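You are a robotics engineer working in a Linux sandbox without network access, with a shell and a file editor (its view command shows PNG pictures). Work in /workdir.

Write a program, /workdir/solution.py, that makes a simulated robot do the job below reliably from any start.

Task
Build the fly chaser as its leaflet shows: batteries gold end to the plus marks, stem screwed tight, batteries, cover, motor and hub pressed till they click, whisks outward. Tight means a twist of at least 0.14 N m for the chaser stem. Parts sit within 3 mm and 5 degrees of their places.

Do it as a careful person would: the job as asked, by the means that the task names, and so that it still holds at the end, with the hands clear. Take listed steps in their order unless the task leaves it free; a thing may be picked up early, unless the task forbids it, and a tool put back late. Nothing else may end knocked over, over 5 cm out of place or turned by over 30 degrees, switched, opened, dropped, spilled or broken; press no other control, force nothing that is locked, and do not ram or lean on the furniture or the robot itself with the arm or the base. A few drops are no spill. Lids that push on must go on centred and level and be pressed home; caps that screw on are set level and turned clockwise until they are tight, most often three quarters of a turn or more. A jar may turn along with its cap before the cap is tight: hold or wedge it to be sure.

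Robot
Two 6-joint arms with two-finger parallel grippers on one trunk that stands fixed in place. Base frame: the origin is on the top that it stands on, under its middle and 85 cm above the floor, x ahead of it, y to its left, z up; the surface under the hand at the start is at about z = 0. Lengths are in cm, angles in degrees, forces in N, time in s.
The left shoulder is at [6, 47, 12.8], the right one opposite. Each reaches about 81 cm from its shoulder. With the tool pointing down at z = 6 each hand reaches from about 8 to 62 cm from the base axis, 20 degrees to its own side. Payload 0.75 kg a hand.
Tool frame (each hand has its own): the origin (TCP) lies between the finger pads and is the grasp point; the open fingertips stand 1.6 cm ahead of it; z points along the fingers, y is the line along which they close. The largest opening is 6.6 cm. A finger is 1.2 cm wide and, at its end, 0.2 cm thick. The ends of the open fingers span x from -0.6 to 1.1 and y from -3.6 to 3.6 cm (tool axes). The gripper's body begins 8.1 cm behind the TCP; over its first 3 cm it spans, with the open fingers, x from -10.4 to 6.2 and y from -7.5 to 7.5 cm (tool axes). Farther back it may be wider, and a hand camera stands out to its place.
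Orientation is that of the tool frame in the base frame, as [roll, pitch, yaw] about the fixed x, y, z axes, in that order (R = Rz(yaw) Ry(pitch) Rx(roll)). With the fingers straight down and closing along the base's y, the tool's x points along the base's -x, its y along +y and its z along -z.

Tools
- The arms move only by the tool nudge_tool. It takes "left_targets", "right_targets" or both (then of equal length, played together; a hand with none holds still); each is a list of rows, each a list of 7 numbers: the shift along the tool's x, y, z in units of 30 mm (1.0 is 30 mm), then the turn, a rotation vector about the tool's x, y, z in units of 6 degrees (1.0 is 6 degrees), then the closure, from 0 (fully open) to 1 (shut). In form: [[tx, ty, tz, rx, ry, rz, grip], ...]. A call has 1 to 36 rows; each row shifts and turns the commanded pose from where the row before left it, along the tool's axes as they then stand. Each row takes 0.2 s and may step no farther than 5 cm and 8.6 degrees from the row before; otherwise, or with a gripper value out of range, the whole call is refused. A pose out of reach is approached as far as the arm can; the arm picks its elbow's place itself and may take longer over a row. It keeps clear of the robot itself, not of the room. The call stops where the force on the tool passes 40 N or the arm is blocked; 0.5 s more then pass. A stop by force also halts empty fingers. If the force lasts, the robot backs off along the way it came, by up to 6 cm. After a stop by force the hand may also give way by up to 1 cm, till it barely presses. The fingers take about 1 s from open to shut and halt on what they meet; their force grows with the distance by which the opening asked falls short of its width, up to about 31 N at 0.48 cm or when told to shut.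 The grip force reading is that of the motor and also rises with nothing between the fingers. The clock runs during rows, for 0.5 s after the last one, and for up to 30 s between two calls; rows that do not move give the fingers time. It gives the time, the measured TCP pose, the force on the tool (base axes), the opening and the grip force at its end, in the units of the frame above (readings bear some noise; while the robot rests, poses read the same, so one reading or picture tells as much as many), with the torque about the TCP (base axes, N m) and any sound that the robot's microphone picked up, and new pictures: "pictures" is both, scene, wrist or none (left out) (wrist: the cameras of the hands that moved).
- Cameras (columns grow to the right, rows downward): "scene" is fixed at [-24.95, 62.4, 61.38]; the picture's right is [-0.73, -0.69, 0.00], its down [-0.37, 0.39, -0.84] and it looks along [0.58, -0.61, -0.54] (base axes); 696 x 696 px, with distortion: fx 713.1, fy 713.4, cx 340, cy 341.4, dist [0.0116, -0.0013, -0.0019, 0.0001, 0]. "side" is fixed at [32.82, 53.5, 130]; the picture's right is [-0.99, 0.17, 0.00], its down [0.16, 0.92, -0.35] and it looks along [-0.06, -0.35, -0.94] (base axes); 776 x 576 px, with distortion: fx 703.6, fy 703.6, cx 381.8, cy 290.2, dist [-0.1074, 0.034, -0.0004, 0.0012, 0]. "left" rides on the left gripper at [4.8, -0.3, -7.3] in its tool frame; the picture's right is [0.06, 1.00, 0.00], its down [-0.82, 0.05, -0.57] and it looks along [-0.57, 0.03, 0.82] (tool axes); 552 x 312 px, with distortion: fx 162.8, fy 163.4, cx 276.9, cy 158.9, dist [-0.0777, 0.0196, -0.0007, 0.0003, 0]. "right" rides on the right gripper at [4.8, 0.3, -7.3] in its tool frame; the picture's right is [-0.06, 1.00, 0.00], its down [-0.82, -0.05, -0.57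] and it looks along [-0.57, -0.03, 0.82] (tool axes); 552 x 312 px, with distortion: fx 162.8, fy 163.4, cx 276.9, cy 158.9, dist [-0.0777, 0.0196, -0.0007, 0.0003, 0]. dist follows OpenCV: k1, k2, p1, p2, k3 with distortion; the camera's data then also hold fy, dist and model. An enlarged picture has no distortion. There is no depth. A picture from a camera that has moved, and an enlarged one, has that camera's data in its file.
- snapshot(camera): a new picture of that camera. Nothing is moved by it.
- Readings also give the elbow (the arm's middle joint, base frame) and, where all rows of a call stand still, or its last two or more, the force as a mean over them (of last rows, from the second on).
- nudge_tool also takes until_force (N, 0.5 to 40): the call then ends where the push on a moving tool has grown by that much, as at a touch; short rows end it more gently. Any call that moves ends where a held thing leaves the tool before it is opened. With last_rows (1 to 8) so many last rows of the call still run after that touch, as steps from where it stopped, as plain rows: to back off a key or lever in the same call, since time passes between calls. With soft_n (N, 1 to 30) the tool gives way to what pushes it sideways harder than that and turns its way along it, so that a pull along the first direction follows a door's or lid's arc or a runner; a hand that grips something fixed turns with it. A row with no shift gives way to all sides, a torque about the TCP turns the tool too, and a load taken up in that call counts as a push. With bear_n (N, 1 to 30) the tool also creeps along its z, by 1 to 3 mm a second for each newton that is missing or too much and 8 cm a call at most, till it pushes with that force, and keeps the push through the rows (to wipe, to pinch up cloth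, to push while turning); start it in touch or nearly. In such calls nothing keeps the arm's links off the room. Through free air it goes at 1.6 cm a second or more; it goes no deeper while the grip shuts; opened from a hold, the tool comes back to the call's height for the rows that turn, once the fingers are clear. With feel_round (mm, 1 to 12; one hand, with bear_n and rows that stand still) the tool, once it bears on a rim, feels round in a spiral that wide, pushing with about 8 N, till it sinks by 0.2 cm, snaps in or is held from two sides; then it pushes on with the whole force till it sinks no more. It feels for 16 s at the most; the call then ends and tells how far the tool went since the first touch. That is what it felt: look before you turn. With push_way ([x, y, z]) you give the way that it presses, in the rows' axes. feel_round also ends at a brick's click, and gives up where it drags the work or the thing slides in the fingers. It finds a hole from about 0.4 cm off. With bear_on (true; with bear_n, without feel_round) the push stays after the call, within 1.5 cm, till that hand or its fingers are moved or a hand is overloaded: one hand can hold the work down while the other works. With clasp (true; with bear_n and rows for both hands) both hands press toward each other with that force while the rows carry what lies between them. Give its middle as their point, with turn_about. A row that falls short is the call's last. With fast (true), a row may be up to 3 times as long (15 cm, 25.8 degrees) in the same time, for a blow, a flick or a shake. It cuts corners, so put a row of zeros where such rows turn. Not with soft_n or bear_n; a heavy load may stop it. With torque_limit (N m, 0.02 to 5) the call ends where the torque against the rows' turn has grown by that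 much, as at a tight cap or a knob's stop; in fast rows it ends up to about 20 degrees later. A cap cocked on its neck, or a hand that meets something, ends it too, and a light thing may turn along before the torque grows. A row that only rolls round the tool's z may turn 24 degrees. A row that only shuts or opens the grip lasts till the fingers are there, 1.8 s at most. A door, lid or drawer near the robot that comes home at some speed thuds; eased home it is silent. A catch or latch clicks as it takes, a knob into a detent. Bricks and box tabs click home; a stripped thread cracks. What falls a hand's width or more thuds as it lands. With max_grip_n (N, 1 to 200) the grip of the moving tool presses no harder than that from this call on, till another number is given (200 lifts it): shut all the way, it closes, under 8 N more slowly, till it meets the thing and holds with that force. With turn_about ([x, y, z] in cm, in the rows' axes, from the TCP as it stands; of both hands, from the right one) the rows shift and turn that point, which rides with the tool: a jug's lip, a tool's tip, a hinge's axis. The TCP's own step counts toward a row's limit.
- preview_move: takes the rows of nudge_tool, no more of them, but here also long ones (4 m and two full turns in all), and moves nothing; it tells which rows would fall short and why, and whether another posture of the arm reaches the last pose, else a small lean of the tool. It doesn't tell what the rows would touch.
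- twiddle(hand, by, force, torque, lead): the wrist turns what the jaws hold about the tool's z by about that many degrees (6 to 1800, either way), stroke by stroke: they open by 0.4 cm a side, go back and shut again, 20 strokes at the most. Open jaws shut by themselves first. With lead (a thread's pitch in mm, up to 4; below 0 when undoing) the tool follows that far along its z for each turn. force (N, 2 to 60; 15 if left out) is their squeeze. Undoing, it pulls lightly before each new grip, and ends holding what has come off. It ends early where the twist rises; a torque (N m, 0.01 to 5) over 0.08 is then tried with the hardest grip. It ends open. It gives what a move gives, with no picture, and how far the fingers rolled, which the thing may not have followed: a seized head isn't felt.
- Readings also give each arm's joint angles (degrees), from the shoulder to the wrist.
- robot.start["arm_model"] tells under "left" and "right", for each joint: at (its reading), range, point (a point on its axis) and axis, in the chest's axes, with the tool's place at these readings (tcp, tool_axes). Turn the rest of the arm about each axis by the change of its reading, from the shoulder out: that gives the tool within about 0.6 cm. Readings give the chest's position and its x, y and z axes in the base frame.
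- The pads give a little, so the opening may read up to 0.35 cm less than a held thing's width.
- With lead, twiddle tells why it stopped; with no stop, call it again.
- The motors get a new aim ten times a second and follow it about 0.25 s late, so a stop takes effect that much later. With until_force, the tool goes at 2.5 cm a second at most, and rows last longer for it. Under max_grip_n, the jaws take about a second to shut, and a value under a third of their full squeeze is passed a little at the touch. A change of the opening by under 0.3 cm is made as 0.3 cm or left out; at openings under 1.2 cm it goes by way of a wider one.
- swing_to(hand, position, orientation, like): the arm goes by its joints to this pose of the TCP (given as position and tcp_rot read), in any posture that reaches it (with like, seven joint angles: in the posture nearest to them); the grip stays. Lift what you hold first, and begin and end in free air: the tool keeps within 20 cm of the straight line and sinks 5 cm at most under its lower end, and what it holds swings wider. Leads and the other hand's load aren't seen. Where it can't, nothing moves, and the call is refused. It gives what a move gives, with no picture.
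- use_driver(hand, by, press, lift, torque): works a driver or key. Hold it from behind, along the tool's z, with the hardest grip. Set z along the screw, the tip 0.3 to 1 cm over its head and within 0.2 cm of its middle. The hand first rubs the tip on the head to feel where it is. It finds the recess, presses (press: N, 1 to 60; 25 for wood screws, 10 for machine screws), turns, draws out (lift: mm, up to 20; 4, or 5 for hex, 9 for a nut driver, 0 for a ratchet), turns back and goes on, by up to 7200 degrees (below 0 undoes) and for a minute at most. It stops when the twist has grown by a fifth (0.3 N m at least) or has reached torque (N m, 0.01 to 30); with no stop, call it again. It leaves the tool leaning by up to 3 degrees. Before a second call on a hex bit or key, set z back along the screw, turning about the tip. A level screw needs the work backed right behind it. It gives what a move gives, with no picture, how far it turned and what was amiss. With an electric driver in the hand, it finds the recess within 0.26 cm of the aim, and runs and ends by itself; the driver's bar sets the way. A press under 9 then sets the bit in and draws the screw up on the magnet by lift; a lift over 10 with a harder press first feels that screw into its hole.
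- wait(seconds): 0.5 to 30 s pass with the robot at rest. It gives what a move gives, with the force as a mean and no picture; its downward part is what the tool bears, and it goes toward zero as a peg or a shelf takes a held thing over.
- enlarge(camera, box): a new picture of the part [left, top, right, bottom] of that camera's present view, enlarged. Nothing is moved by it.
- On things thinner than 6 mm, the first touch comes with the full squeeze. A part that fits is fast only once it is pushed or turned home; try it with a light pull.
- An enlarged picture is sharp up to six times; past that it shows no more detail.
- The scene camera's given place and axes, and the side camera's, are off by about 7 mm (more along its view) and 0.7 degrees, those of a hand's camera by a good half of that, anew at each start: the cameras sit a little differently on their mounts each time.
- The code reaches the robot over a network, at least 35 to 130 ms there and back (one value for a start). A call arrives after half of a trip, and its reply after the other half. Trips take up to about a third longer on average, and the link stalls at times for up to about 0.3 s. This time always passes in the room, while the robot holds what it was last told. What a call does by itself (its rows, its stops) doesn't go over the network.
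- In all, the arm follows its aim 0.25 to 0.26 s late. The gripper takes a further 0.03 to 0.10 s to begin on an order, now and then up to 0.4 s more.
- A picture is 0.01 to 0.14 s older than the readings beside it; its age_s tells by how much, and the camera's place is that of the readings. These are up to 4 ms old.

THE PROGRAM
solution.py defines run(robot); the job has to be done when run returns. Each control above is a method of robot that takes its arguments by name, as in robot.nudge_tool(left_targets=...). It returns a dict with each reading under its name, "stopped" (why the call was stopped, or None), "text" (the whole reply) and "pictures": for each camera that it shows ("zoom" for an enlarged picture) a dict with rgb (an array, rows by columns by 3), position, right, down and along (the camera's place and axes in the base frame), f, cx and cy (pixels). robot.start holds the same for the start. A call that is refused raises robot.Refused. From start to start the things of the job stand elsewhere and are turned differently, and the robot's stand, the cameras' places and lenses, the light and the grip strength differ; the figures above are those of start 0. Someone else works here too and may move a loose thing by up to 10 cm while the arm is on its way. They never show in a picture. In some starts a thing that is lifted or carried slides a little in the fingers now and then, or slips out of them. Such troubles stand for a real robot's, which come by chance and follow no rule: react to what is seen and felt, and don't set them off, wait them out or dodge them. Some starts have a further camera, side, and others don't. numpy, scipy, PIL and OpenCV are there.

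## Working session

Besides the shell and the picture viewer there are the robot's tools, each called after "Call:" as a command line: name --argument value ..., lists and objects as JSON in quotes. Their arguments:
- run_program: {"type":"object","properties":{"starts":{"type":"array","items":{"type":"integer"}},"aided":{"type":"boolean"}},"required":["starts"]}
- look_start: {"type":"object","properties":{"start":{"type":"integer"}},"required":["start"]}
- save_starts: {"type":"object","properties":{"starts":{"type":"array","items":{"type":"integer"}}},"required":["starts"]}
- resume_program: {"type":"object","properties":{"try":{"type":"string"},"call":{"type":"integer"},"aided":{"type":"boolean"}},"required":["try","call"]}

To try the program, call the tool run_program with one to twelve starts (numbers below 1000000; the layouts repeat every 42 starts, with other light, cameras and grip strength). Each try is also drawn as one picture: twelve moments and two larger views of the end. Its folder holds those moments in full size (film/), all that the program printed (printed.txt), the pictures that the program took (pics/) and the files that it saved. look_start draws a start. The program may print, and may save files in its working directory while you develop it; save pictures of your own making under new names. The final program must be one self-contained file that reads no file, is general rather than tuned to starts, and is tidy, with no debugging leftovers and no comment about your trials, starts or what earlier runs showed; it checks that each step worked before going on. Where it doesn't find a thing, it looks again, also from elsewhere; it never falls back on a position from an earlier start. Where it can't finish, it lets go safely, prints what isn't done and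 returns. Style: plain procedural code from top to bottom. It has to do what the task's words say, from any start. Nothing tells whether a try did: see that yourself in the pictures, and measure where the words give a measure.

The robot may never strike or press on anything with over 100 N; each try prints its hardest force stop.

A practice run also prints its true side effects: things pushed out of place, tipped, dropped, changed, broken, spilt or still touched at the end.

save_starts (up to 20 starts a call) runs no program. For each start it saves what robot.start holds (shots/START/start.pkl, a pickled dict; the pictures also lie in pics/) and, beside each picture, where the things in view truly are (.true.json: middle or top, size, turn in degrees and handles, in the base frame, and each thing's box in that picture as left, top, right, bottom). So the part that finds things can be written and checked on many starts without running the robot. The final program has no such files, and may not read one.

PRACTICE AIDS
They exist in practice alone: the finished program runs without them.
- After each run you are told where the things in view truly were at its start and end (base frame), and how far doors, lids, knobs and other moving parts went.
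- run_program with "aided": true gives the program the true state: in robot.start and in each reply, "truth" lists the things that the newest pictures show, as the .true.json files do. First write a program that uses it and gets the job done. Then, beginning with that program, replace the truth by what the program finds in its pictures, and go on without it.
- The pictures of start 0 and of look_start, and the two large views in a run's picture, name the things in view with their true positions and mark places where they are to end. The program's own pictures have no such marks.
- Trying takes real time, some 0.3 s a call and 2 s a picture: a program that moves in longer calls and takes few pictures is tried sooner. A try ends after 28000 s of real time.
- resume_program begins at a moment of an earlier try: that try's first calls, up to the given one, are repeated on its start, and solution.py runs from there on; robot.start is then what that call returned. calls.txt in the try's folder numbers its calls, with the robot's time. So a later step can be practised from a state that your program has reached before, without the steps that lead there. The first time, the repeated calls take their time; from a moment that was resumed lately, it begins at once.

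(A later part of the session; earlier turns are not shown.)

```bash
cd /workdir && cat src/e_move.py src/f_look.py
```

```text
# ---------------------------------------------------------------------------
# Moving.  Poses and postures are the true ones: the readings plus the offsets found by calibration.
# ---------------------------------------------------------------------------

STICTION = np.array([0.24, 0.58, 0.46, 0.12, 0.08, 0.3])
STIFFNESS = np.array([1.2, 3.7, 3.2, 1.1, 1.3, 0.4])
NIMBLE = np.array([0.1, 0.08, 0.2, 1, 1, 0])
DOWN = rot(180 * Y)
HOME = {hand: joints_for(hand, pose(DOWN, (24, 0.8 * SHOULDER[hand][1], 30))) for hand in HANDS}
# Ever freer tries at a route: how many postures on the way, how far a held part may rise, and the clearance to keep.
ROUTE_STAGES = ((0, 3, 2.8), (50, 3, 2.8), (80, 7, 2.8), (100, 12, 2.8), (120, np.inf, 2.8), (160, np.inf, 2.0), (250, np.inf, 1.3))
state = {}


class Trouble(Exception):
    """A step did not work."""


class NoWay(Trouble):
    """A move was not begun, as no way was found for it."""


def begin(robot):
    state.clear()
    state.update(robot=robot, reading=robot.start, stirred=False, doubt=0, clicks=0, things=[], empty=[], tried=[], random=np.random.default_rng(0))
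    for hand in HANDS:
        state[hand] = dict(offsets=np.zeros(6), seat=MOUNTS[hand], mount=MOUNTS[hand], closure=0.0, held=None, command=None,
                           way=np.zeros(6), came_from=None)


def read_tool(hand):
    reading = state['reading']
    return pose(Rotation.from_euler('xyz', reading[hand + '_tcp_rot'], degrees=True).as_matrix(), reading[hand + '_position'])


def read_joints(hand):
    """The joint readings, sharpened by the finer reading of the tool's place."""
    joints = np.delete(state['reading'][hand + '_joint angles'], 2)
    miss = read_tool(hand)[:3, 3] - tool_at(hand, joints)[:3, 3]
    return joints + np.linalg.lstsq(jacobian(hand, joints)[:3], miss, rcond=0.05)[0]


def jacobian(hand, joints, point=(0, 0, 0)):
    """The shift of a point on the tool, and the tool's turn, per degree of each joint."""
    T = tool_at(hand, joints) @ shift(point)
    return np.column_stack([gap(T, near @ shift(point)) for near in tool_at(hand, joints + 0.01 * np.eye(6))]) / 0.01


def posture(hand):
    return read_joints(hand) + state[hand]['offsets']


def tool(hand):
    return tool_at(hand, posture(hand))


def opening(hand):
    return state['reading'][hand + '_opening']


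def clicked(reply):
    return 'snap' in (reply.get('heard') or '')


def call(control, commands=None, may_stop=False, **arguments):
    """Uses a control of the robot and keeps the readings, the arms' commands and the places of held things up to date."""
    before, commands = {hand: read_joints(hand) for hand in HANDS}, commands or {}
    try:
        reply = getattr(state['robot'], control)(**arguments)
    except state['robot'].Refused as refusal:
        raise NoWay(f'the robot refused: {refusal}')
    stopped = reply['stopped'] or next((key for key in reply if 'out of reach' in key), '')
    state.update(reading=reply, stirred=control != 'wait', clicks=state['clicks'] + clicked(reply))
    if reply['stopped'] or reply.get('heard'): note(control, extra(reply))  # debug
    for hand in HANDS:
        arm, went = state[hand], read_joints(hand) - before[hand]
        arm['way'] = np.where(abs(went) > 0.12, np.sign(went), arm['way'])
        arm['command'] = None if stopped else commands.get(hand, arm['command'])
        if hand in commands:
            arm['came_from'] = before[hand] + arm['offsets'] if 'force' in stopped and not may_stop else None
    for hand in HANDS:
        body = state[hand]['held']
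        if body is not None:
            body['T'] = tool(hand) @ body['in_hand']
            if opening(hand) < body['width'] - 0.7 or f'({hand} hand): the held thing left' in stopped:
                state[hand]['held'], body['slipped'] = None, True
                raise Trouble(f"the {body['name']} slipped out of the fingers")
    if stopped and not may_stop:
        raise Trouble(stopped.split(';')[0])
    return reply


def sag(hand, joints):
    """How far the arm's weight pulls each joint off its command."""
    return 1.18 * jacobian(hand, joints, -HAND_LENGTH * Z)[2] + 1.05 * jacobian(hand, joints)[2] * [0, 0, 0, 1, 1, 0]


def swing(hand, joints):
    """Goes to a posture along a straight line in joint space; by rows where the robot might choose another posture."""
    now = posture(hand)
    command = joints - state[hand]['offsets'] + sag(hand, joints) + STICTION * np.clip(joints - now, -1, 1)
    T = tool_at(hand, command)
    if min(joints[4], now[4]) > 10 and abs(joints[3]) < 100:
        with suppress(NoWay):
            return call('swing_to', {hand: command}, hand=hand, position=T[:3, 3].tolist(), like=np.insert(command, 2, 0).tolist(),
                        orientation=Rotation.from_matrix(T[:3, :3]).as_euler('xyz', degrees=True).tolist())
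    poses = tool_at(hand, np.linspace(command_of(hand), command, 13))
    count = int(12 * max(max(norm(step[:3]) / 3.5, norm(step[3:]) / 7) for step in map(gap, poses, poses[1:]))) + 2
    for commands in np.array_split(np.linspace(command_of(hand), command, count + 1)[1:], count // 36 + 1):
        send(hand, commands)


def command_of(hand):
    """The joint angles that the arm is told to hold; after a stop they are the measured ones."""
    if state[hand]['command'] is None:
        state[hand]['command'] = read_joints(hand)
    return state[hand]['command']


def send(hand, commands, **options):
    """Runs through commanded joint angles, one row for each."""
    arm = state[hand]
    poses = tool_at(hand, np.vstack([command_of(hand), commands]))
    rows = [[*(D[:3, 3] / 3).tolist(), *(rotvec(D) / 6).tolist(), arm['closure']] for D in inv(poses[:-1]) @ poses[1:]]
    arm['way'] = np.clip(arm['way'] + (commands[-1] - arm['command']) / STICTION, -1, 1)
    return call('nudge_tool', {hand: commands[-1]}, pictures='none', **{hand + '_targets': rows}, **options)


def follow(hand, postures, **options):
    """Follows postures closely: each joint's command leads by its stiction in the way that it is going."""
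    arm = state[hand]
    now = last = posture(hand)
    way, commands = arm['way'], []
    for joints in postures:
        going = abs(joints - last) > 0.08
        way, last = np.where(going, np.sign(joints - last), way), np.where(going, joints, last)
        commands.append(command_of(hand) + joints - now + STICTION * (way - arm['way']))
    return send(hand, np.array(commands), **options)


def lean(hand, force, point, rows=4):
    """Adds a force, in N, to what a point on the tool presses with: each joint is strained by its share."""
    torques = np.degrees(force @ jacobian(hand, posture(hand), point)[:3]) / 100
    return send(hand, command_of(hand) + np.linspace(0, torques / STIFFNESS, rows + 1)[1:], may_stop=True)


def relax(hand):
    """Takes the strain out of an arm that presses or pulls."""
    if state[hand]['command'] is not None:
        joints = read_joints(hand)
        send(hand, np.linspace(state[hand]['command'], joints + sag(hand, joints), 5)[1:], may_stop=True)
        state[hand]['way'] = np.zeros(6)


def line_of(A, B, pace):
    """Evenly spaced poses from A, which is left out, to B."""
    step = gap(A, B)
    count = int(min(max(norm(step[:3]) / pace, norm(step[3:]) / 6), 35)) + 1
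    return np.array([moved(A, step * k / count) for k in range(1, count + 1)])


def glide(hand, T, pace=1.5, **options):
    """Moves the tool along a straight line, by so many cm a row."""
    postures = joints_for(hand, line_of(tool(hand), T, pace), posture(hand))
    if not ((postures > LOWEST) & (postures < HIGHEST) & (postures[:, 2:3] > 15)).all():
        raise NoWay('the way is out of reach')
    return follow(hand, postures, **options)


def miss_of(hand, T, point):
    return gap(tool(hand) @ shift(point), T @ shift(point))


def settle(hand, T, point=(0, 0, 0), within=0.15):
    """Glides to a pose and makes up for what the soft joints fall short by."""
    glide(hand, T, 0.8)
    for _ in range(3):
        miss = miss_of(hand, T, point)
        if norm(miss[:3]) < 2 * within and norm(miss[3:]) < 0.9:
            break
        follow(hand, [joints_for(hand, T, posture(hand))])


def force_on(hand):
    return np.array(state['reading'][hand + '_force'])


def steering(hand, point, way, by):
    """The turns of the light joints that shift a point on the tool by so much across a way."""
    J = (np.eye(3) - np.outer(way, way)) @ jacobian(hand, posture(hand), point)[:3]
    return NIMBLE * np.linalg.lstsq(J * NIMBLE, by, rcond=0.01)[0]


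def creep(hand, T, point, way, within, most=0.8, tries=8):
    """Inches along a way till a point on the tool is as far as at pose T, while the light wrist joints steer it.

    The command runs only so many cm ahead of the tool, and no farther once the tool bears on something;
    so many more steps may only steer.  Returns by how much the point falls short."""
    across, lead, idle = np.eye(3) - np.outer(way, way), 0.0, force_on(hand)
    miss = miss_of(hand, T, point)[:3]
    while tries > 0 and (miss @ way > 0.08 or norm(across @ miss) > within):
        bearing = (idle - force_on(hand)) @ way > 5 + 4 * most
        stride = 0.2 if miss @ way > 0.08 and lead < most and not bearing else 0.0
        step = np.linalg.solve(jacobian(hand, posture(hand), point), np.r_[stride * way, 0, 0, 0])
        if norm(across @ miss) > 0.06 or not stride:
            step += steering(hand, point, way, 0.6 * unit(across @ miss) * min(norm(across @ miss), 0.3))
        trace.append((round(miss @ way * 100), *(across @ miss * 100)[:2].round().astype(int).tolist(), (idle - force_on(hand)) @ way))  # debug
        send(hand, [command_of(hand) + step])
        before, miss = miss, miss_of(hand, T, point)[:3]
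        lead, tries = max(lead + stride + (miss - before) @ way, 0), tries - (0.1 if stride else 2 if bearing else 1)
    note('creep', *['%d:%d,%d/%d' % t for t in trace], miss); trace.clear()  # debug
    return miss @ way


def grip(hand, width):
    arm = state[hand]
    arm['closure'] = float(np.clip(1 - width / FULL_OPENING, 0, 1))
    return call('nudge_tool', pictures='none', **{hand + '_targets': [[0.0] * 6 + [arm['closure']]]})


def things_but(*left_out):
    return [body for body in state['things'] if not any(body is other for other in left_out)]


def arm_body(hand):
    return dict(balls=arm_balls(hand, posture(hand), hand_balls(opening(hand))))


def obstacles(hand, *left_out):
    return things_but(state[hand]['held'], *left_out) + [arm_body(OTHER[hand])]


def tool_balls(hand):
    balls, held = hand_balls(opening(hand)), state[hand]['held']
    return balls if held is None else np.vstack([balls, carried(held['in_hand'], held['shape']['skin'])])


def room_at(hand, postures, bodies, balls=None):
    """The clearance of the arm, and of what it holds, at postures."""
    return clearance(arm_balls(hand, postures, tool_balls(hand) if balls is None else balls), bodies).min(-1)


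def strides(hand, a, b, length):
    """How many pieces a joint move must be cut into for no part of the arm to go farther than a length in each."""
    return int(abs(b - a) @ [0.9, 0.9, 0.7, 0.3, 0.4, 0.22] / length) + 1


def ways_out(hand, joints, count):
    """Random postures that hold the tool above where this one does, turned alike."""
    T = np.tile(tool_at(hand, joints), (count, 1, 1))
    T[:, :3, 3] += state['random'].uniform((-0.4, -0.4, 1), (0.4, 0.4, 1), (count, 3)) * state['random'].uniform(2, 24, (count, 1))
    return joints_for(hand, T, joints)


def route(hand, goal):
    """Postures, joined by straight joint moves, that lead clear of everything to the goal; a part is carried as low as can be."""
    start, bodies, balls = posture(hand), obstacles(hand), tool_balls(hand)
    ends = room_at(hand, np.array([start, goal]), bodies, balls)
    seeds = np.array([start, goal, (start + goal) / 2, HOME[hand]])
    level = tool_at(hand, seeds[:2])[:, 2, 3].max(initial=10) if state[hand]['held'] is not None else np.inf
    for count, above, margin in ROUTE_STAGES if ends[1] > 0.2 else ():
        vias = np.tile(seeds, (5 * count, 1)) + state['random'].normal((0, -10, 0, 0, 0, 0), (14, 14, 14, 25, 25, 25), (20 * count, 6))
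        vias = np.vstack([ways_out(hand, joints, count // 8) for joints in (start, goal)] + [vias])
        x, _, z = tool_at(hand, vias)[:, :3, 3].T
        vias = vias[(joint_room(vias) > 3) & (vias[:, 2] < 140) & (x > 12) & (z > 4) & (z < level + above)][:count]
        nodes = np.vstack([start, goal, vias[room_at(hand, vias, bodies, balls) > margin] if len(vias) else vias])
        cost = cdist(*[nodes * [1, 1, 1, 0.5, 0.6, 0.3]] * 2) + 20
        free = set()
        for _ in range(150):
            far, before = dijkstra(cost, indices=1, return_predecessors=True)
            if np.isinf(far[0]):
                break
            path = [0]
            while path[-1] != 1:
                path.append(before[path[-1]])
            for a, b in zip(path, path[1:]):
                if (a, b) not in free:
                    way = np.linspace(nodes[a], nodes[b], strides(hand, nodes[a], nodes[b], 3) + 1)
                    places = tool_at(hand, way)[:, :3, 3]
                    needed = np.minimum((ends - 0.3 + 0.15 * cdist(places, tool_at(hand, seeds[:2])[:, :3, 3])).min(1), margin)
                    if places[:, 2].max() > level + above + 1 or (room_at(hand, way, bodies, balls) < needed).any():
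                        cost[a, b] = cost[b, a] = np.inf
                        break
                    free.add((a, b))
            else:
                return nodes[path]
    raise NoWay(f'no free way for the {hand} arm')


def travel(hand, goal):
    """Takes the arm to a posture by a free way."""
    path = route(hand, goal)
    for a, b in zip(path, path[1:]):
        places = tool_at(hand, np.linspace(a, b, 9))[:, :3, 3]
        count = int(max(norm(np.diff(places, axis=0)).sum() / 28, (places[[0, -1], 2].min() - places[:, 2].min()) / 2.5)) + 1
        for joints in np.linspace(a, b, count + 1)[1:]:
            swing(hand, joints)


def park(hand):
    """Takes an empty hand out of the way."""
    if state[hand]['held'] is None and abs(posture(hand) - HOME[hand]).max() > 4:
        travel(hand, HOME[hand])


# ---------------------------------------------------------------------------
# Taking pictures with the hands' cameras
# ---------------------------------------------------------------------------

def hand_shape(hand):
    """The fingers and the body of a gripper, as they hide things from the other hand's camera."""
    solids = finger_solids(opening(hand), HIDDEN) + [(HIDDEN, box(2.8, 7.6, (-11, -7.8))), (HIDDEN, lathe([(3.5, -11), (3.5, -22)], n=8))]
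    return dict(shape=make_shape(solids), T=tool(hand))


def picture(hand, middle=None, half_width=None):
    """An enlarged picture about a pixel of the hand's camera, or its whole view."""
    if state['stirred']:
        call('wait', seconds=0.5)
    size = np.array(state['robot'].start['pictures'][hand]['rgb'].shape[1::-1])
    half = size / 2 if half_width is None else np.clip(half_width, size[0] / 12, size[0] / 2) * size / size[0]
    middle = np.clip(size / 2 if middle is None else middle, half, size - half)
    frame = np.r_[middle - half, middle + half].round().astype(int).tolist()
    reply = state['robot'].enlarge(camera=hand, box=frame)
    shot, state['clicks'] = reply['pictures']['zoom'], state['clicks'] + clicked(reply)
    view = dict(hand=hand, joints=read_joints(hand), f=shot['f'], c=np.array([shot['cx'], shot['cy']]),
                rgb=cv2.GaussianBlur(shot['rgb'].astype(np.float32), (0, 0), 0.7), maps={},
                hiders=[dict(shape=make_shape(finger_solids(opening(hand), HIDDEN))), hand_shape(OTHER[hand])])
    return dict(place_view(view), open=sight_map(view, []))


def place_view(view):
    """Puts a view where the calibration says that it was taken from."""
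    arm = state[view['hand']]
    T = tool_at(view['hand'], view['joints'] + arm['offsets'])
    view['T'], view['hiders'][0]['T'] = T @ arm['mount'], T
    return view


def lens(hand, T):
    shot = state['robot'].start['pictures'][hand]
    return dict(T=T @ state[hand]['mount'], f=shot['f'], c=np.array([shot['cx'], shot['cy']]), rgb=shot['rgb'])


def close_up(hand, points, slack):
    """A picture that is filled by these points and some cm about them."""
    camera = lens(hand, tool(hand))
    px, depth = project(camera, points)
    low, high = px.min(0), px.max(0)
    half = (high - low) / 2 + slack * camera['f'] / max(depth.mean(), 3)
    return picture(hand, (low + high) / 2, max(half[0], half[1] * camera['rgb'].shape[1] / camera['rgb'].shape[0]))


def corners_of(body):
    return apply(body['T'], body['shape']['points'])


def viewpoints(hand, point, distances, steepness, count=900):
    """Postures from which the camera sees a point past the fingers, and the directions that it looks in."""
    random, mount = state['random'], state[hand]['mount']
    dip, bearing = np.radians(random.uniform(*steepness, count)), random.uniform(0, 2 * np.pi, count)
    looks = np.column_stack([np.cos(dip) * np.cos(bearing), np.cos(dip) * np.sin(bearing), -np.sin(dip)])
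    ahead = unit(np.column_stack([random.uniform(-0.35, 0.35, count), random.uniform(-0.52, -0.36, count), np.ones(count)]))
    ahead = ahead @ mount[:3, :3].T
    R = frames(random.normal(size=(count, 3)), looks) @ np.swapaxes(frames(X, ahead), 1, 2)
    T = np.zeros((count, 4, 4)) + np.eye(4)
    T[:, :3, :3], T[:, :3, 3] = R, point - random.uniform(*distances, count)[:, None] * looks - R @ mount[:3, 3]
    postures = joints_for(hand, T, posture(hand))
    keep = np.flatnonzero((joint_room(postures) > 6) & (abs(postures[:, 3]) < 110) & (postures[:, 2] < 140))
    keep = keep[room_at(hand, postures[keep], obstacles(hand)) > 3.2]
    return postures[keep], looks[keep]


def effort(hand, postures):
    return norm((postures - posture(hand)) * [1, 1, 1, 0.6, 0.6, 0.4])


def share_in_sight(hand, joints, points, bodies):
    """The share of the points that the hand's camera would see from a posture."""
    T, other = tool_at(hand, joints), arm_body(OTHER[hand])['balls'][FINGERS + 14:]
    camera = lens(hand, T)
    eye, fingers = camera['T'][:3, 3], dict(shape=make_shape(finger_solids(opening(hand), HIDDEN)), T=T)
    passing = cdist(np.linspace(eye, points.mean(0), 12), other[:, :3]) - other[:, 3]
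    clear = (cast_all(bodies + [fingers, hand_shape(OTHER[hand])], eye, points - eye)[0] > 0.97) & in_picture(camera, project(camera, points)[0], 6)
    return clear.mean() * (passing.min() > 0.5)


def look_at(hand, points, bodies, earlier=(), distances=(14, 22), steepness=(45, 85), slack=2.0, across=None, most_hidden=0.35):
    """Takes a close-up of points from where these bodies do not hide them, and from another side than in earlier views."""
    middle = points.mean(0)
    for farther in (0, 8, 16):
        postures, looks = viewpoints(hand, middle, np.add(distances, farther), steepness)
        cost = effort(hand, postures)
        for view in earlier:
            cost += 6 * np.maximum(45 - angle(looks, middle - view['T'][:3, 3]), 0)
        if across is not None:
            cost += 150 * abs(looks @ across)
        best = np.argsort(cost)[:20]
        hidden = np.array([1 - share_in_sight(hand, joints, points, bodies) for joints in postures[best]])
        if len(best) and hidden.min() < most_hidden:
            travel(hand, postures[best[np.argmin(cost[best] + 400 * hidden)]])
            return close_up(hand, points, slack)
    raise NoWay(f'the {hand} camera finds no free view')


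# ---------------------------------------------------------------------------
# Calibration: the cameras' seats from the fingers, the joints' offsets from sightings of things that lie still
# ---------------------------------------------------------------------------

def find_mount(hand):
    """Fits the camera's seat to the open fingers; where they do not stand out, the wrist turns to another background."""
    fingers = dict(shape=make_shape(finger_solids(FULL_OPENING, BLACK)), T=np.eye(4), used=True)
    for wrist in ((0, 0, 0), (0, -20, 40), (0, -20, -40), (20, -30, 90)):
        with suppress(NoWay):
            travel(hand, HOME[hand] + np.r_[0, 0, 0, wrist])
        rig = dict(T=MOUNTS[hand], info=spread(0.3, 0.4))
        view = dict(picture(hand, (277, 159), 125), rig=rig, T=rig['T'], hiders=[])
        for reach in (30, 8):
            fit([view], [fingers], reach, [rig])
        note('mount', hand, fingers['match'], gap(MOUNTS[hand], rig['T']))  # debug
        if fingers['match'] > 0.6:
            state[hand]['mount'] = state[hand]['seat'] = rig['T']
            return


def sighting(view, body, doubt):
    """Where the camera was with respect to a body, if the body shows well within so many cm of its place."""
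    shown, view = dict(shape=body['shape'], T=body['T'], used=True), dict(view)
    if doubt > 0.6:
        poses = [moved(body['T'], np.r_[0, 0, 0, 0, 0, k * doubt]) for k in (-1, 0, 1)]
        shown['T'] = max(search([view], body['shape'], poses, disc_of(doubt, 0.3)), key=lambda found: found[0])[1]
    view['rig'] = rig = dict(T=view['T'], info=spread(3, 6))
    for reach in (16, 7):
        fit([view], [shown], reach, [rig])
    if shown['match'] < 0.42 or shown['seen'] < 60:
        return []
    root = np.linalg.cholesky(inv(rig['cov'] + inv(spread(0.04, 0.08)))).T
    return [dict(hand=view['hand'], joints=view['joints'], body=body, camera=inv(shown['T']) @ view['T'], root=root)]


def lever(arm):
    """Turns a small move of a rigid thing about one point into the same move about a point that lies so far from it."""
    return np.block([[np.eye(3), np.radians(np.cross(np.eye(3), arm).T)], [np.zeros((3, 3)), np.eye(3)]])


def solve_offsets(sightings, marks):
    """Finds the offsets, mounts and poses of the marks that explain the sightings best.  Returns each sighting's misfit."""
    doubts = np.r_[[0.7, 0.5, 0.5, 2.5, 2.5, 2.5, 0.015, 0.015, 0.03, 0.3, 0.3, 0.3] * 2, [6] * 6 * len(marks)]
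    for softness in (1000, 100, 30, 10, 5, 4, 4, 4):
        x = np.concatenate([np.r_[state[hand]['offsets'], gap(np.eye(4), state[hand]['mount'] @ inv(state[hand]['seat']))]
                            for hand in HANDS] + [np.zeros(6)] * len(marks))
        rows, errors, misfits = [np.diag(1 / doubts)], [x / doubts], []
        for s in sightings:
            arm, J = state[s['hand']], np.zeros((6, len(x)))
            T = tool_at(s['hand'], s['joints'] + arm['offsets'])
            camera = T @ arm['mount']
            i, j = 12 * HANDS.index(s['hand']), 24 + 6 * [mark is s['body'] for mark in marks].index(True)
            J[:, i:i + 6] = jacobian(s['hand'], s['joints'] + arm['offsets'], arm['mount'][:3, 3])
            J[:, i + 6:i + 12] = lever((camera - T)[:3, 3]) @ np.kron(np.eye(2), T[:3, :3])
            J[:, j:j + 6] = -lever((camera - s['body']['T'])[:3, 3])
            error = s['root'] @ gap(s['body']['T'] @ s['camera'], camera)
            weight = (1 + (norm(error) / softness) ** 2) ** -0.5
            rows, errors, misfits = rows + [weight * s['root'] @ J], errors + [weight * error], misfits + [norm(error)]
        for k, mark in enumerate(marks):
            if mark['name'] == 'board':
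                rows.append(np.eye(len(x))[26 + 6 * k:29 + 6 * k] / 0.05)
                errors.append(np.r_[mark['T'][2, 3], rotvec(mark['T'])[:2]] / 0.05)
        step = -np.linalg.lstsq(np.vstack(rows), np.concatenate(errors), rcond=None)[0]
        for hand, part in zip(HANDS, step[:24].reshape(2, 12)):
            state[hand]['offsets'] = state[hand]['offsets'] + part[:6]
            state[hand]['mount'] = moved(np.eye(4), part[6:]) @ state[hand]['mount']
        for mark, part in zip(marks, step[24:].reshape(-1, 6)):
            mark['T'] = moved(mark['T'], part)
    return np.array(misfits)
```

```bash
cd /workdir && cat src/g_find.py src/h_room.py
```

```text
# ---------------------------------------------------------------------------
# Finding things in the pictures
# ---------------------------------------------------------------------------

UPRIGHT, UPSIDE_DOWN, ON_LEFT, ON_RIGHT, ON_END = (0, 0, 0), (180, 0, 0), (90, 0, 0), (-90, 0, 0), (0, -90, 0)
# For each part: the paint to look for and about how many square cm of it show, the step between the yaws that are
# tried, and the ways that it may lie, each with the span of yaws that look different.  The likely ways come first.
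PARTS = dict(
    base=dict(paint=TEAL, area=110, step=10, likely=1, rests=[(UPRIGHT, 360)]),
    battery=dict(paint=BLUE, area=7, step=20, likely=1, rests=[(UPRIGHT, 360), (ON_END, 1), ((0, 90, 0), 1)]),
    cover=dict(paint=WHITE, area=50, step=12, likely=1, rests=[(UPRIGHT, 180), (ON_LEFT, 360), (ON_END, 360), (UPSIDE_DOWN, 180)]),
    stem=dict(paint=None, step=7.5, likely=1, rests=[(UPRIGHT, 1), (ON_LEFT, 360)]),
    motor=dict(paint=TEAL, area=18, step=20, likely=1, rests=[(ON_LEFT, 360), (UPRIGHT, 1)]),
    hub=dict(paint=RED, area=12, step=15, likely=3, rests=[(UPRIGHT, 180), (ON_LEFT, 360), (UPSIDE_DOWN, 180), (ON_END, 360)]),
    whisk=dict(paint=PINK, area=30, step=8, likely=4, rests=[((0, 5, 0), 360), (ON_LEFT, 360), (ON_RIGHT, 360), (UPSIDE_DOWN, 360)]))
CELL = 0.5
GROUND = np.moveaxis(np.mgrid[7:58:CELL, -42:60:CELL, 1.8:2], 0, -1)[:, :, 0]


def named(name):
    return [body for body in state['things'] if body['name'] == name]


def middle_of(body):
    corners = body['shape']['points']
    return apply(body['T'], (corners.min(0) + corners.max(0)) / 2)


def lies_over(name, points, margin=0.0):
    return np.any([(abs(apply(inv(body['T']), points)[..., :2]) < body['shape']['bounds'][0, 1, :2] - margin).all(-1)
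                   for body in named(name)], 0)


def resting(name, rest, yaw, point):
    """The pose of a part that lies at a point."""
    body = make_body(name, turn(yaw * Z) @ turn(rest))
    level = BOARD_Z * lies_over('board', point) + DECK_Z * lies_over('base', point, 0.5) * (name != 'base')
    return shift(*(point - middle_of(body))[:2], level - corners_of(body)[:, 2].min()) @ body['T']


def at_pixels(image, view, points):
    """What an image of the view's size holds where these points show, and 0 outside."""
    px, depth = project(view, points)
    inside = in_picture(view, px) & (depth > 1)
    px = np.where(inside[..., None], px, 0).round().astype(int)
    return image[px[..., 1], px[..., 0]] * inside


def solid_things(*left_out):
    return [body for body in things_but(*left_out) if body['name'] not in ('table', 'board', 'zone', 'unknown')]


def surroundings(*left_out):
    """The shapes and poses of the things that may hide others."""
    return [dict(shape=body['shape'], T=body['T']) for body in things_but(*left_out) if body['name'] not in ('table', 'zone', 'unknown', 'trunk')]


def unexplained(views, *left_out):
    """Copies of views in which the known things are covered up."""
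    return [dict(view, open=sight_map(view, solid_things(*left_out))) for view in views]


def paint_map(views, paint):
    """How much of a paint shows at each place of the table."""
    total, weight = np.zeros(GROUND.shape[:2]), np.full(GROUND.shape[:2], 0.05)
    for view in views:
        sight = at_pixels(view['open'], view, GROUND) * unit(view['T'][:3, 3] - GROUND)[..., 2] ** 3
        total += sight * at_pixels(nearness_maps(view, 4)[paint], view, GROUND) / 255
        weight += sight
    return total / weight


def patches(views, paint, area):
    """The middles of the patches of a paint, first those whose area is nearest to this; white stands out only on the board."""
    amount, cells, middles = paint_map(views, paint) * ((paint != WHITE) | lies_over('board', GROUND, 1.5)), [], []
    for level in (0.35, 0.6, 0.8):
        count, labels = cv2.connectedComponents(cv2.morphologyEx((amount > level).astype(np.uint8), cv2.MORPH_CLOSE, np.ones((3, 3))))
        cells += [GROUND[labels == k] for k in range(1, count)]
    for c in sorted((c for c in cells if len(c) * CELL ** 2 > area / 12), key=lambda c: abs(np.log(len(c) * CELL ** 2 / area))):
        middle = (c.min(0) + c.max(0)) / 2
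        middles += [middle] * all(norm(middle - other) > 1.5 for other in middles)
    return middles[:8]


def best_views(views, points, count):
    """The views that show these points best, from different sides."""
    toward = np.array([view['T'][:3, 3] for view in views]) - np.mean(points, 0)
    worth = np.array([at_pixels(view['open'], view, points).mean() ** 2 * min(view['f'] / far, 14)
                      for view, far in zip(views, norm(toward))]) * unit(toward)[:, 2]
    chosen = []
    while len(chosen) < count and worth.max() > 0.2:
        chosen.append(views[worth.argmax()])
        worth *= (0.3 + 0.7 * ramp(angle(toward, toward[worth.argmax()]), 0, 30)) * (worth < worth.max())
    return chosen


def guesses(views, name, point, radius, rests):
    """The best scores and poses of a part near a point: for each way of lying, two that point differently."""
    part, found = PARTS[name], []
    near = best_views(views, point + disc_of(radius, radius / 2), 2 if part['paint'] in PLAIN else 4)
    for rest, span in rests:
        poses = [resting(name, rest, yaw, point) for yaw in np.arange(0, span, part['step'])]
        tried = sorted(search(near, SHAPES[name], poses, disc_of(radius, 0.45)), key=lambda guess: -guess[0])
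        found += tried[:1] + [guess for guess in tried if norm(gap(guess[1], tried[0][1])[3:]) > 70][:1]
    return found


def refine(views, body, reach, doubt=(0.8, 10, np.eye(3)), stands_for=None):
    """Fits a body to views, among the other things; returns how well it matches."""
    trial = dict(shape=body['shape'], T=body['T'], info=spread(*doubt))
    lines = fit(views, [trial] + surroundings(body, stands_for), reach, count=160)
    if DRAW[0] and reach != 10 or DRAW[0] > 1: dump(views, lines)  # debug
    body.update({key: trial[key] for key in ('T', 'match', 'seen', 'proof', 'cov')})
    return body['match'] if body['seen'] > 25 else 0.0


def skin_of(body):
    return apply(body['T'], body['shape']['skin'][:, :3])


def sunk(body):
    """How deep a body reaches into the board or the table."""
    corners = corners_of(body)
    return (BOARD_Z * lies_over('board', corners, 0.5) - corners[:, 2]).max()


def merit(body):
    """How much speaks for a fitted pose."""
    return body['proof'] - 0.6 * abs(body['proof']) * ramp(sunk(body), 0.5, 1.2)


def fitted(views, name, found, stands_for=None):
    """The best guesses that match once they are fitted, and lie on the table and not within other things."""
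    found = sorted(found, key=lambda guess: -guess[0])[:6]
    bodies = [make_body(name, T) for score, T in found if score > max(0.6 * found[0][0], 0.08)]
    bodies = [body for body in bodies if refine(best_views(views, skin_of(body), 4), body, 10, stands_for=stands_for) > 0.38]
    return [body for body in bodies if corners_of(body)[:, 2].min() < 5.5 and sunk(body) < 1.3
            and clearance(carried(body['T'], body['shape']['skin']), solid_things(stands_for)).min() > -1.2
            and clearance(np.r_[middle_of(body), 0], named('zone')) > 0]


def find_near(views, name, point, radius, rests, stands_for=None):
    """The pose of a part near a point that most of the views' edges speak for."""
    bodies = fitted(views, name, guesses(views, name, point, radius, rests), stands_for)
    return max(bodies, key=lambda body: merit(body) * (1 + 0.1 * body['T'][2, 2]), default=None)


def candidates(views, name, any_way=False):
    """Yields the places on the table where a part may lie, the likeliest first."""
    part = PARTS[name]
    views = unexplained(views, *(named('base') if part['paint'] != TEAL else []))
    rests, weak = part['rests'][:None if any_way else part['likely']], []
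    for point in patches(views, part['paint'], part['area']) if part['paint'] else ():
        body = find_near(views, name, point, 4, rests)
        if body is not None and body['match'] > 0.55:
            yield body
        elif body is not None:
            weak.append(body)
    places = GROUND[8::18, 8::18].reshape(-1, 3)
    if part['paint'] in PLAIN:
        painted = GROUND[paint_map(views, part['paint']) > 0.35]
        places = places[(cdist(places, painted) < 6.4).any(1) & any_way]
    weak += fitted(views, name, [guess for point in places for guess in guesses(views, name, point, 6.4, rests)])
    yield from sorted(weak, key=lambda body: -body['match'])


# ---------------------------------------------------------------------------
# Getting to know the table: survey, calibration and the things that stand about
# ---------------------------------------------------------------------------

# Places of the tool for the survey: x, y toward the hand's own side, z, and how far it leans forward.
SURVEY = dict(left=[(18, 33, 25, 0), (33, 36, 27, 15), (25, 28, 31, 50), (35, 15, 26, 15), (18, 10, 25, 0)],
              right=[(18, 20, 25, 0), (33, 22, 27, 15), (25, 8, 31, 50), (35, 3, 26, 15), (18, -1, 25, 0)])


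def zone(x, y, z, T=np.eye(4), name='zone'):
    """A box that the arms keep out of."""
    return dict(name=name, shape=make_shape([(HIDDEN, box(x, y, z))]), T=T)


def wide_views(hand):
    """Two pictures that cover what the camera sees above the fingers."""
    return [picture(hand, (column, 0), 150) for column in (150, 402)]


def survey():
    """Pictures of the whole table by the empty hands; after trouble they are taken from other places."""
    views = []
    for hand in [hand for hand in HANDS if state[hand]['held'] is None]:
        park(OTHER[hand])
        grip(hand, FULL_OPENING)
        for x, y, z, tilt in SURVEY[hand]:
            T = pose(rot(-tilt * Y) @ DOWN, (x, y * np.sign(SHOULDER[hand][1]), z))
            T = moved(T, min(state['doubt'], 3) * state['random'].uniform(-1, 1, 6) * [1, 1.5, 0, 2, 2, 10])
            postures = joints_for(hand, np.array([shift(-0.5 * up, 0, up) @ T for up in (0, 4, 8, 12)]))
            postures = postures[joint_room(postures) > 3]
            for joints in postures[room_at(hand, postures, obstacles(hand)) > 3][:1]:
                with suppress(NoWay):
                    travel(hand, joints)
                    views += wide_views(hand)
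    if not views:
        raise Trouble('there is no room to look from')
    return views


def circle_base(base):
    """Close-ups of the base from postures that differ as much as they can."""
    views, weights = [], [2, 2, 2, 1, 1, 0.7]
    for hand in HANDS[::-1]:
        park(OTHER[hand])
        used = [posture(hand)]
        for _ in range(6):
            postures = viewpoints(hand, middle_of(base), (21, 33), (40, 90))[0]
            novelty = cdist(postures * weights, np.array(used) * weights).min(1)
            for k in np.argsort(0.15 * effort(hand, postures) - np.minimum(novelty, 90))[:1]:
                used.append(postures[k])
                travel(hand, postures[k])
                views += [close_up(hand, corners_of(base), 3.5), picture(hand)]
    return views[::2], views[1::2]


def slid_pose(views, body, radius, yaws):
    """The likeliest pose of a big thing that may be slid within a radius, and turned by these yaws."""
    poses = [moved(body['T'], np.r_[0, 0, 0, yaw * Z]) for yaw in yaws]
    return max(search(views, body['shape'], poses, disc_of(radius, 0.7), 0.8), key=lambda guess: guess[0])[1]


def find_furniture(views, name, point, radius, yaws):
    """Looks for a big thing that stands level on the table near a point."""
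    body = make_body(name, shift(*point[:2], 0))
    views = best_views(views, skin_of(body), 6)
    body['T'] = slid_pose(views, body, radius, yaws)
    return body if refine(views, body, 14, ((2, 2, 0.1), (0.3, 0.3, 4))) > 0.3 else None


def calibrate(views):
    """Finds the joints' offsets, the base and the board.  Returns all the views that were used."""
    bases = [base for view in views for base in islice(candidates([view], 'base'), 1)]
    if not bases:
        raise Trouble('the base is not in sight')
    base = max(bases, key=lambda body: body['proof'])
    close, wide = circle_base(base)
    sightings = [s for view in close for s in sighting(view, base, 6)]
    if min(sum(s['hand'] == hand for s in sightings) for hand in HANDS) < 4:
        raise Trouble('the base did not show in enough pictures')
    solve_offsets(sightings, [base])
    for view in views + close + wide:
        place_view(view)
    wood = cv2.blur(paint_map(views, WOOD), (int(62 / CELL), int(23 / CELL)), borderType=cv2.BORDER_CONSTANT)
    board = find_furniture(views, 'board', GROUND.reshape(-1, 3)[wood.argmax()], 4, range(-6, 7, 2))
    if board is None:
        raise Trouble('the board is not in sight')
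    sightings = [s for view in close for s in sighting(view, base, 0)] + [s for view in wide + views for s in sighting(view, board, 1)]
    misfits = solve_offsets(sightings, [base, board])
    note('cal',len(sightings),misfits.round(0),state['left']['offsets'],state['right']['offsets'])  # debug
    if min(sum(s['hand'] == hand and s['body'] is base and m < 8 for s, m in zip(sightings, misfits)) for hand in HANDS) < 4:
        raise Trouble('the sightings of the base do not agree')
    state['things'] += [board, base]
    return [place_view(view) for view in views + wide]


def furnish(views):
    """Adds what stands behind the board, and keeps the arms high beyond its ends and where nothing was made out."""
    board = named('board')[0]['T']
    things = [zone((-13, 3), (43, 90), (0, 11), board), zone((3, 50), (51, 90), (0, 30), board),
              zone((8, 18), (-80, -38), (0, 4), board), zone((18, 40), (-80, -33), (0, 19), board)]
    for name, x, y, radius, yaw, unseen in (('leaflet', 26, -10, 8, 9, ((13, 40), (-35, 14), (0, 27))),
                                            ('scale', 27, 22, 10, 20, ((13, 45), (10, 35), (0, 21))),
                                            ('printer', 26, 41, 5, 6, ((9, 40), (33, 51), (0, 11)))):
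        body = find_furniture(views, name, apply(board, (x, y, 0)), radius, np.linspace(-yaw, yaw, 7))
        things.append(zone(*unseen, board) if body is None else body)
    return things
```

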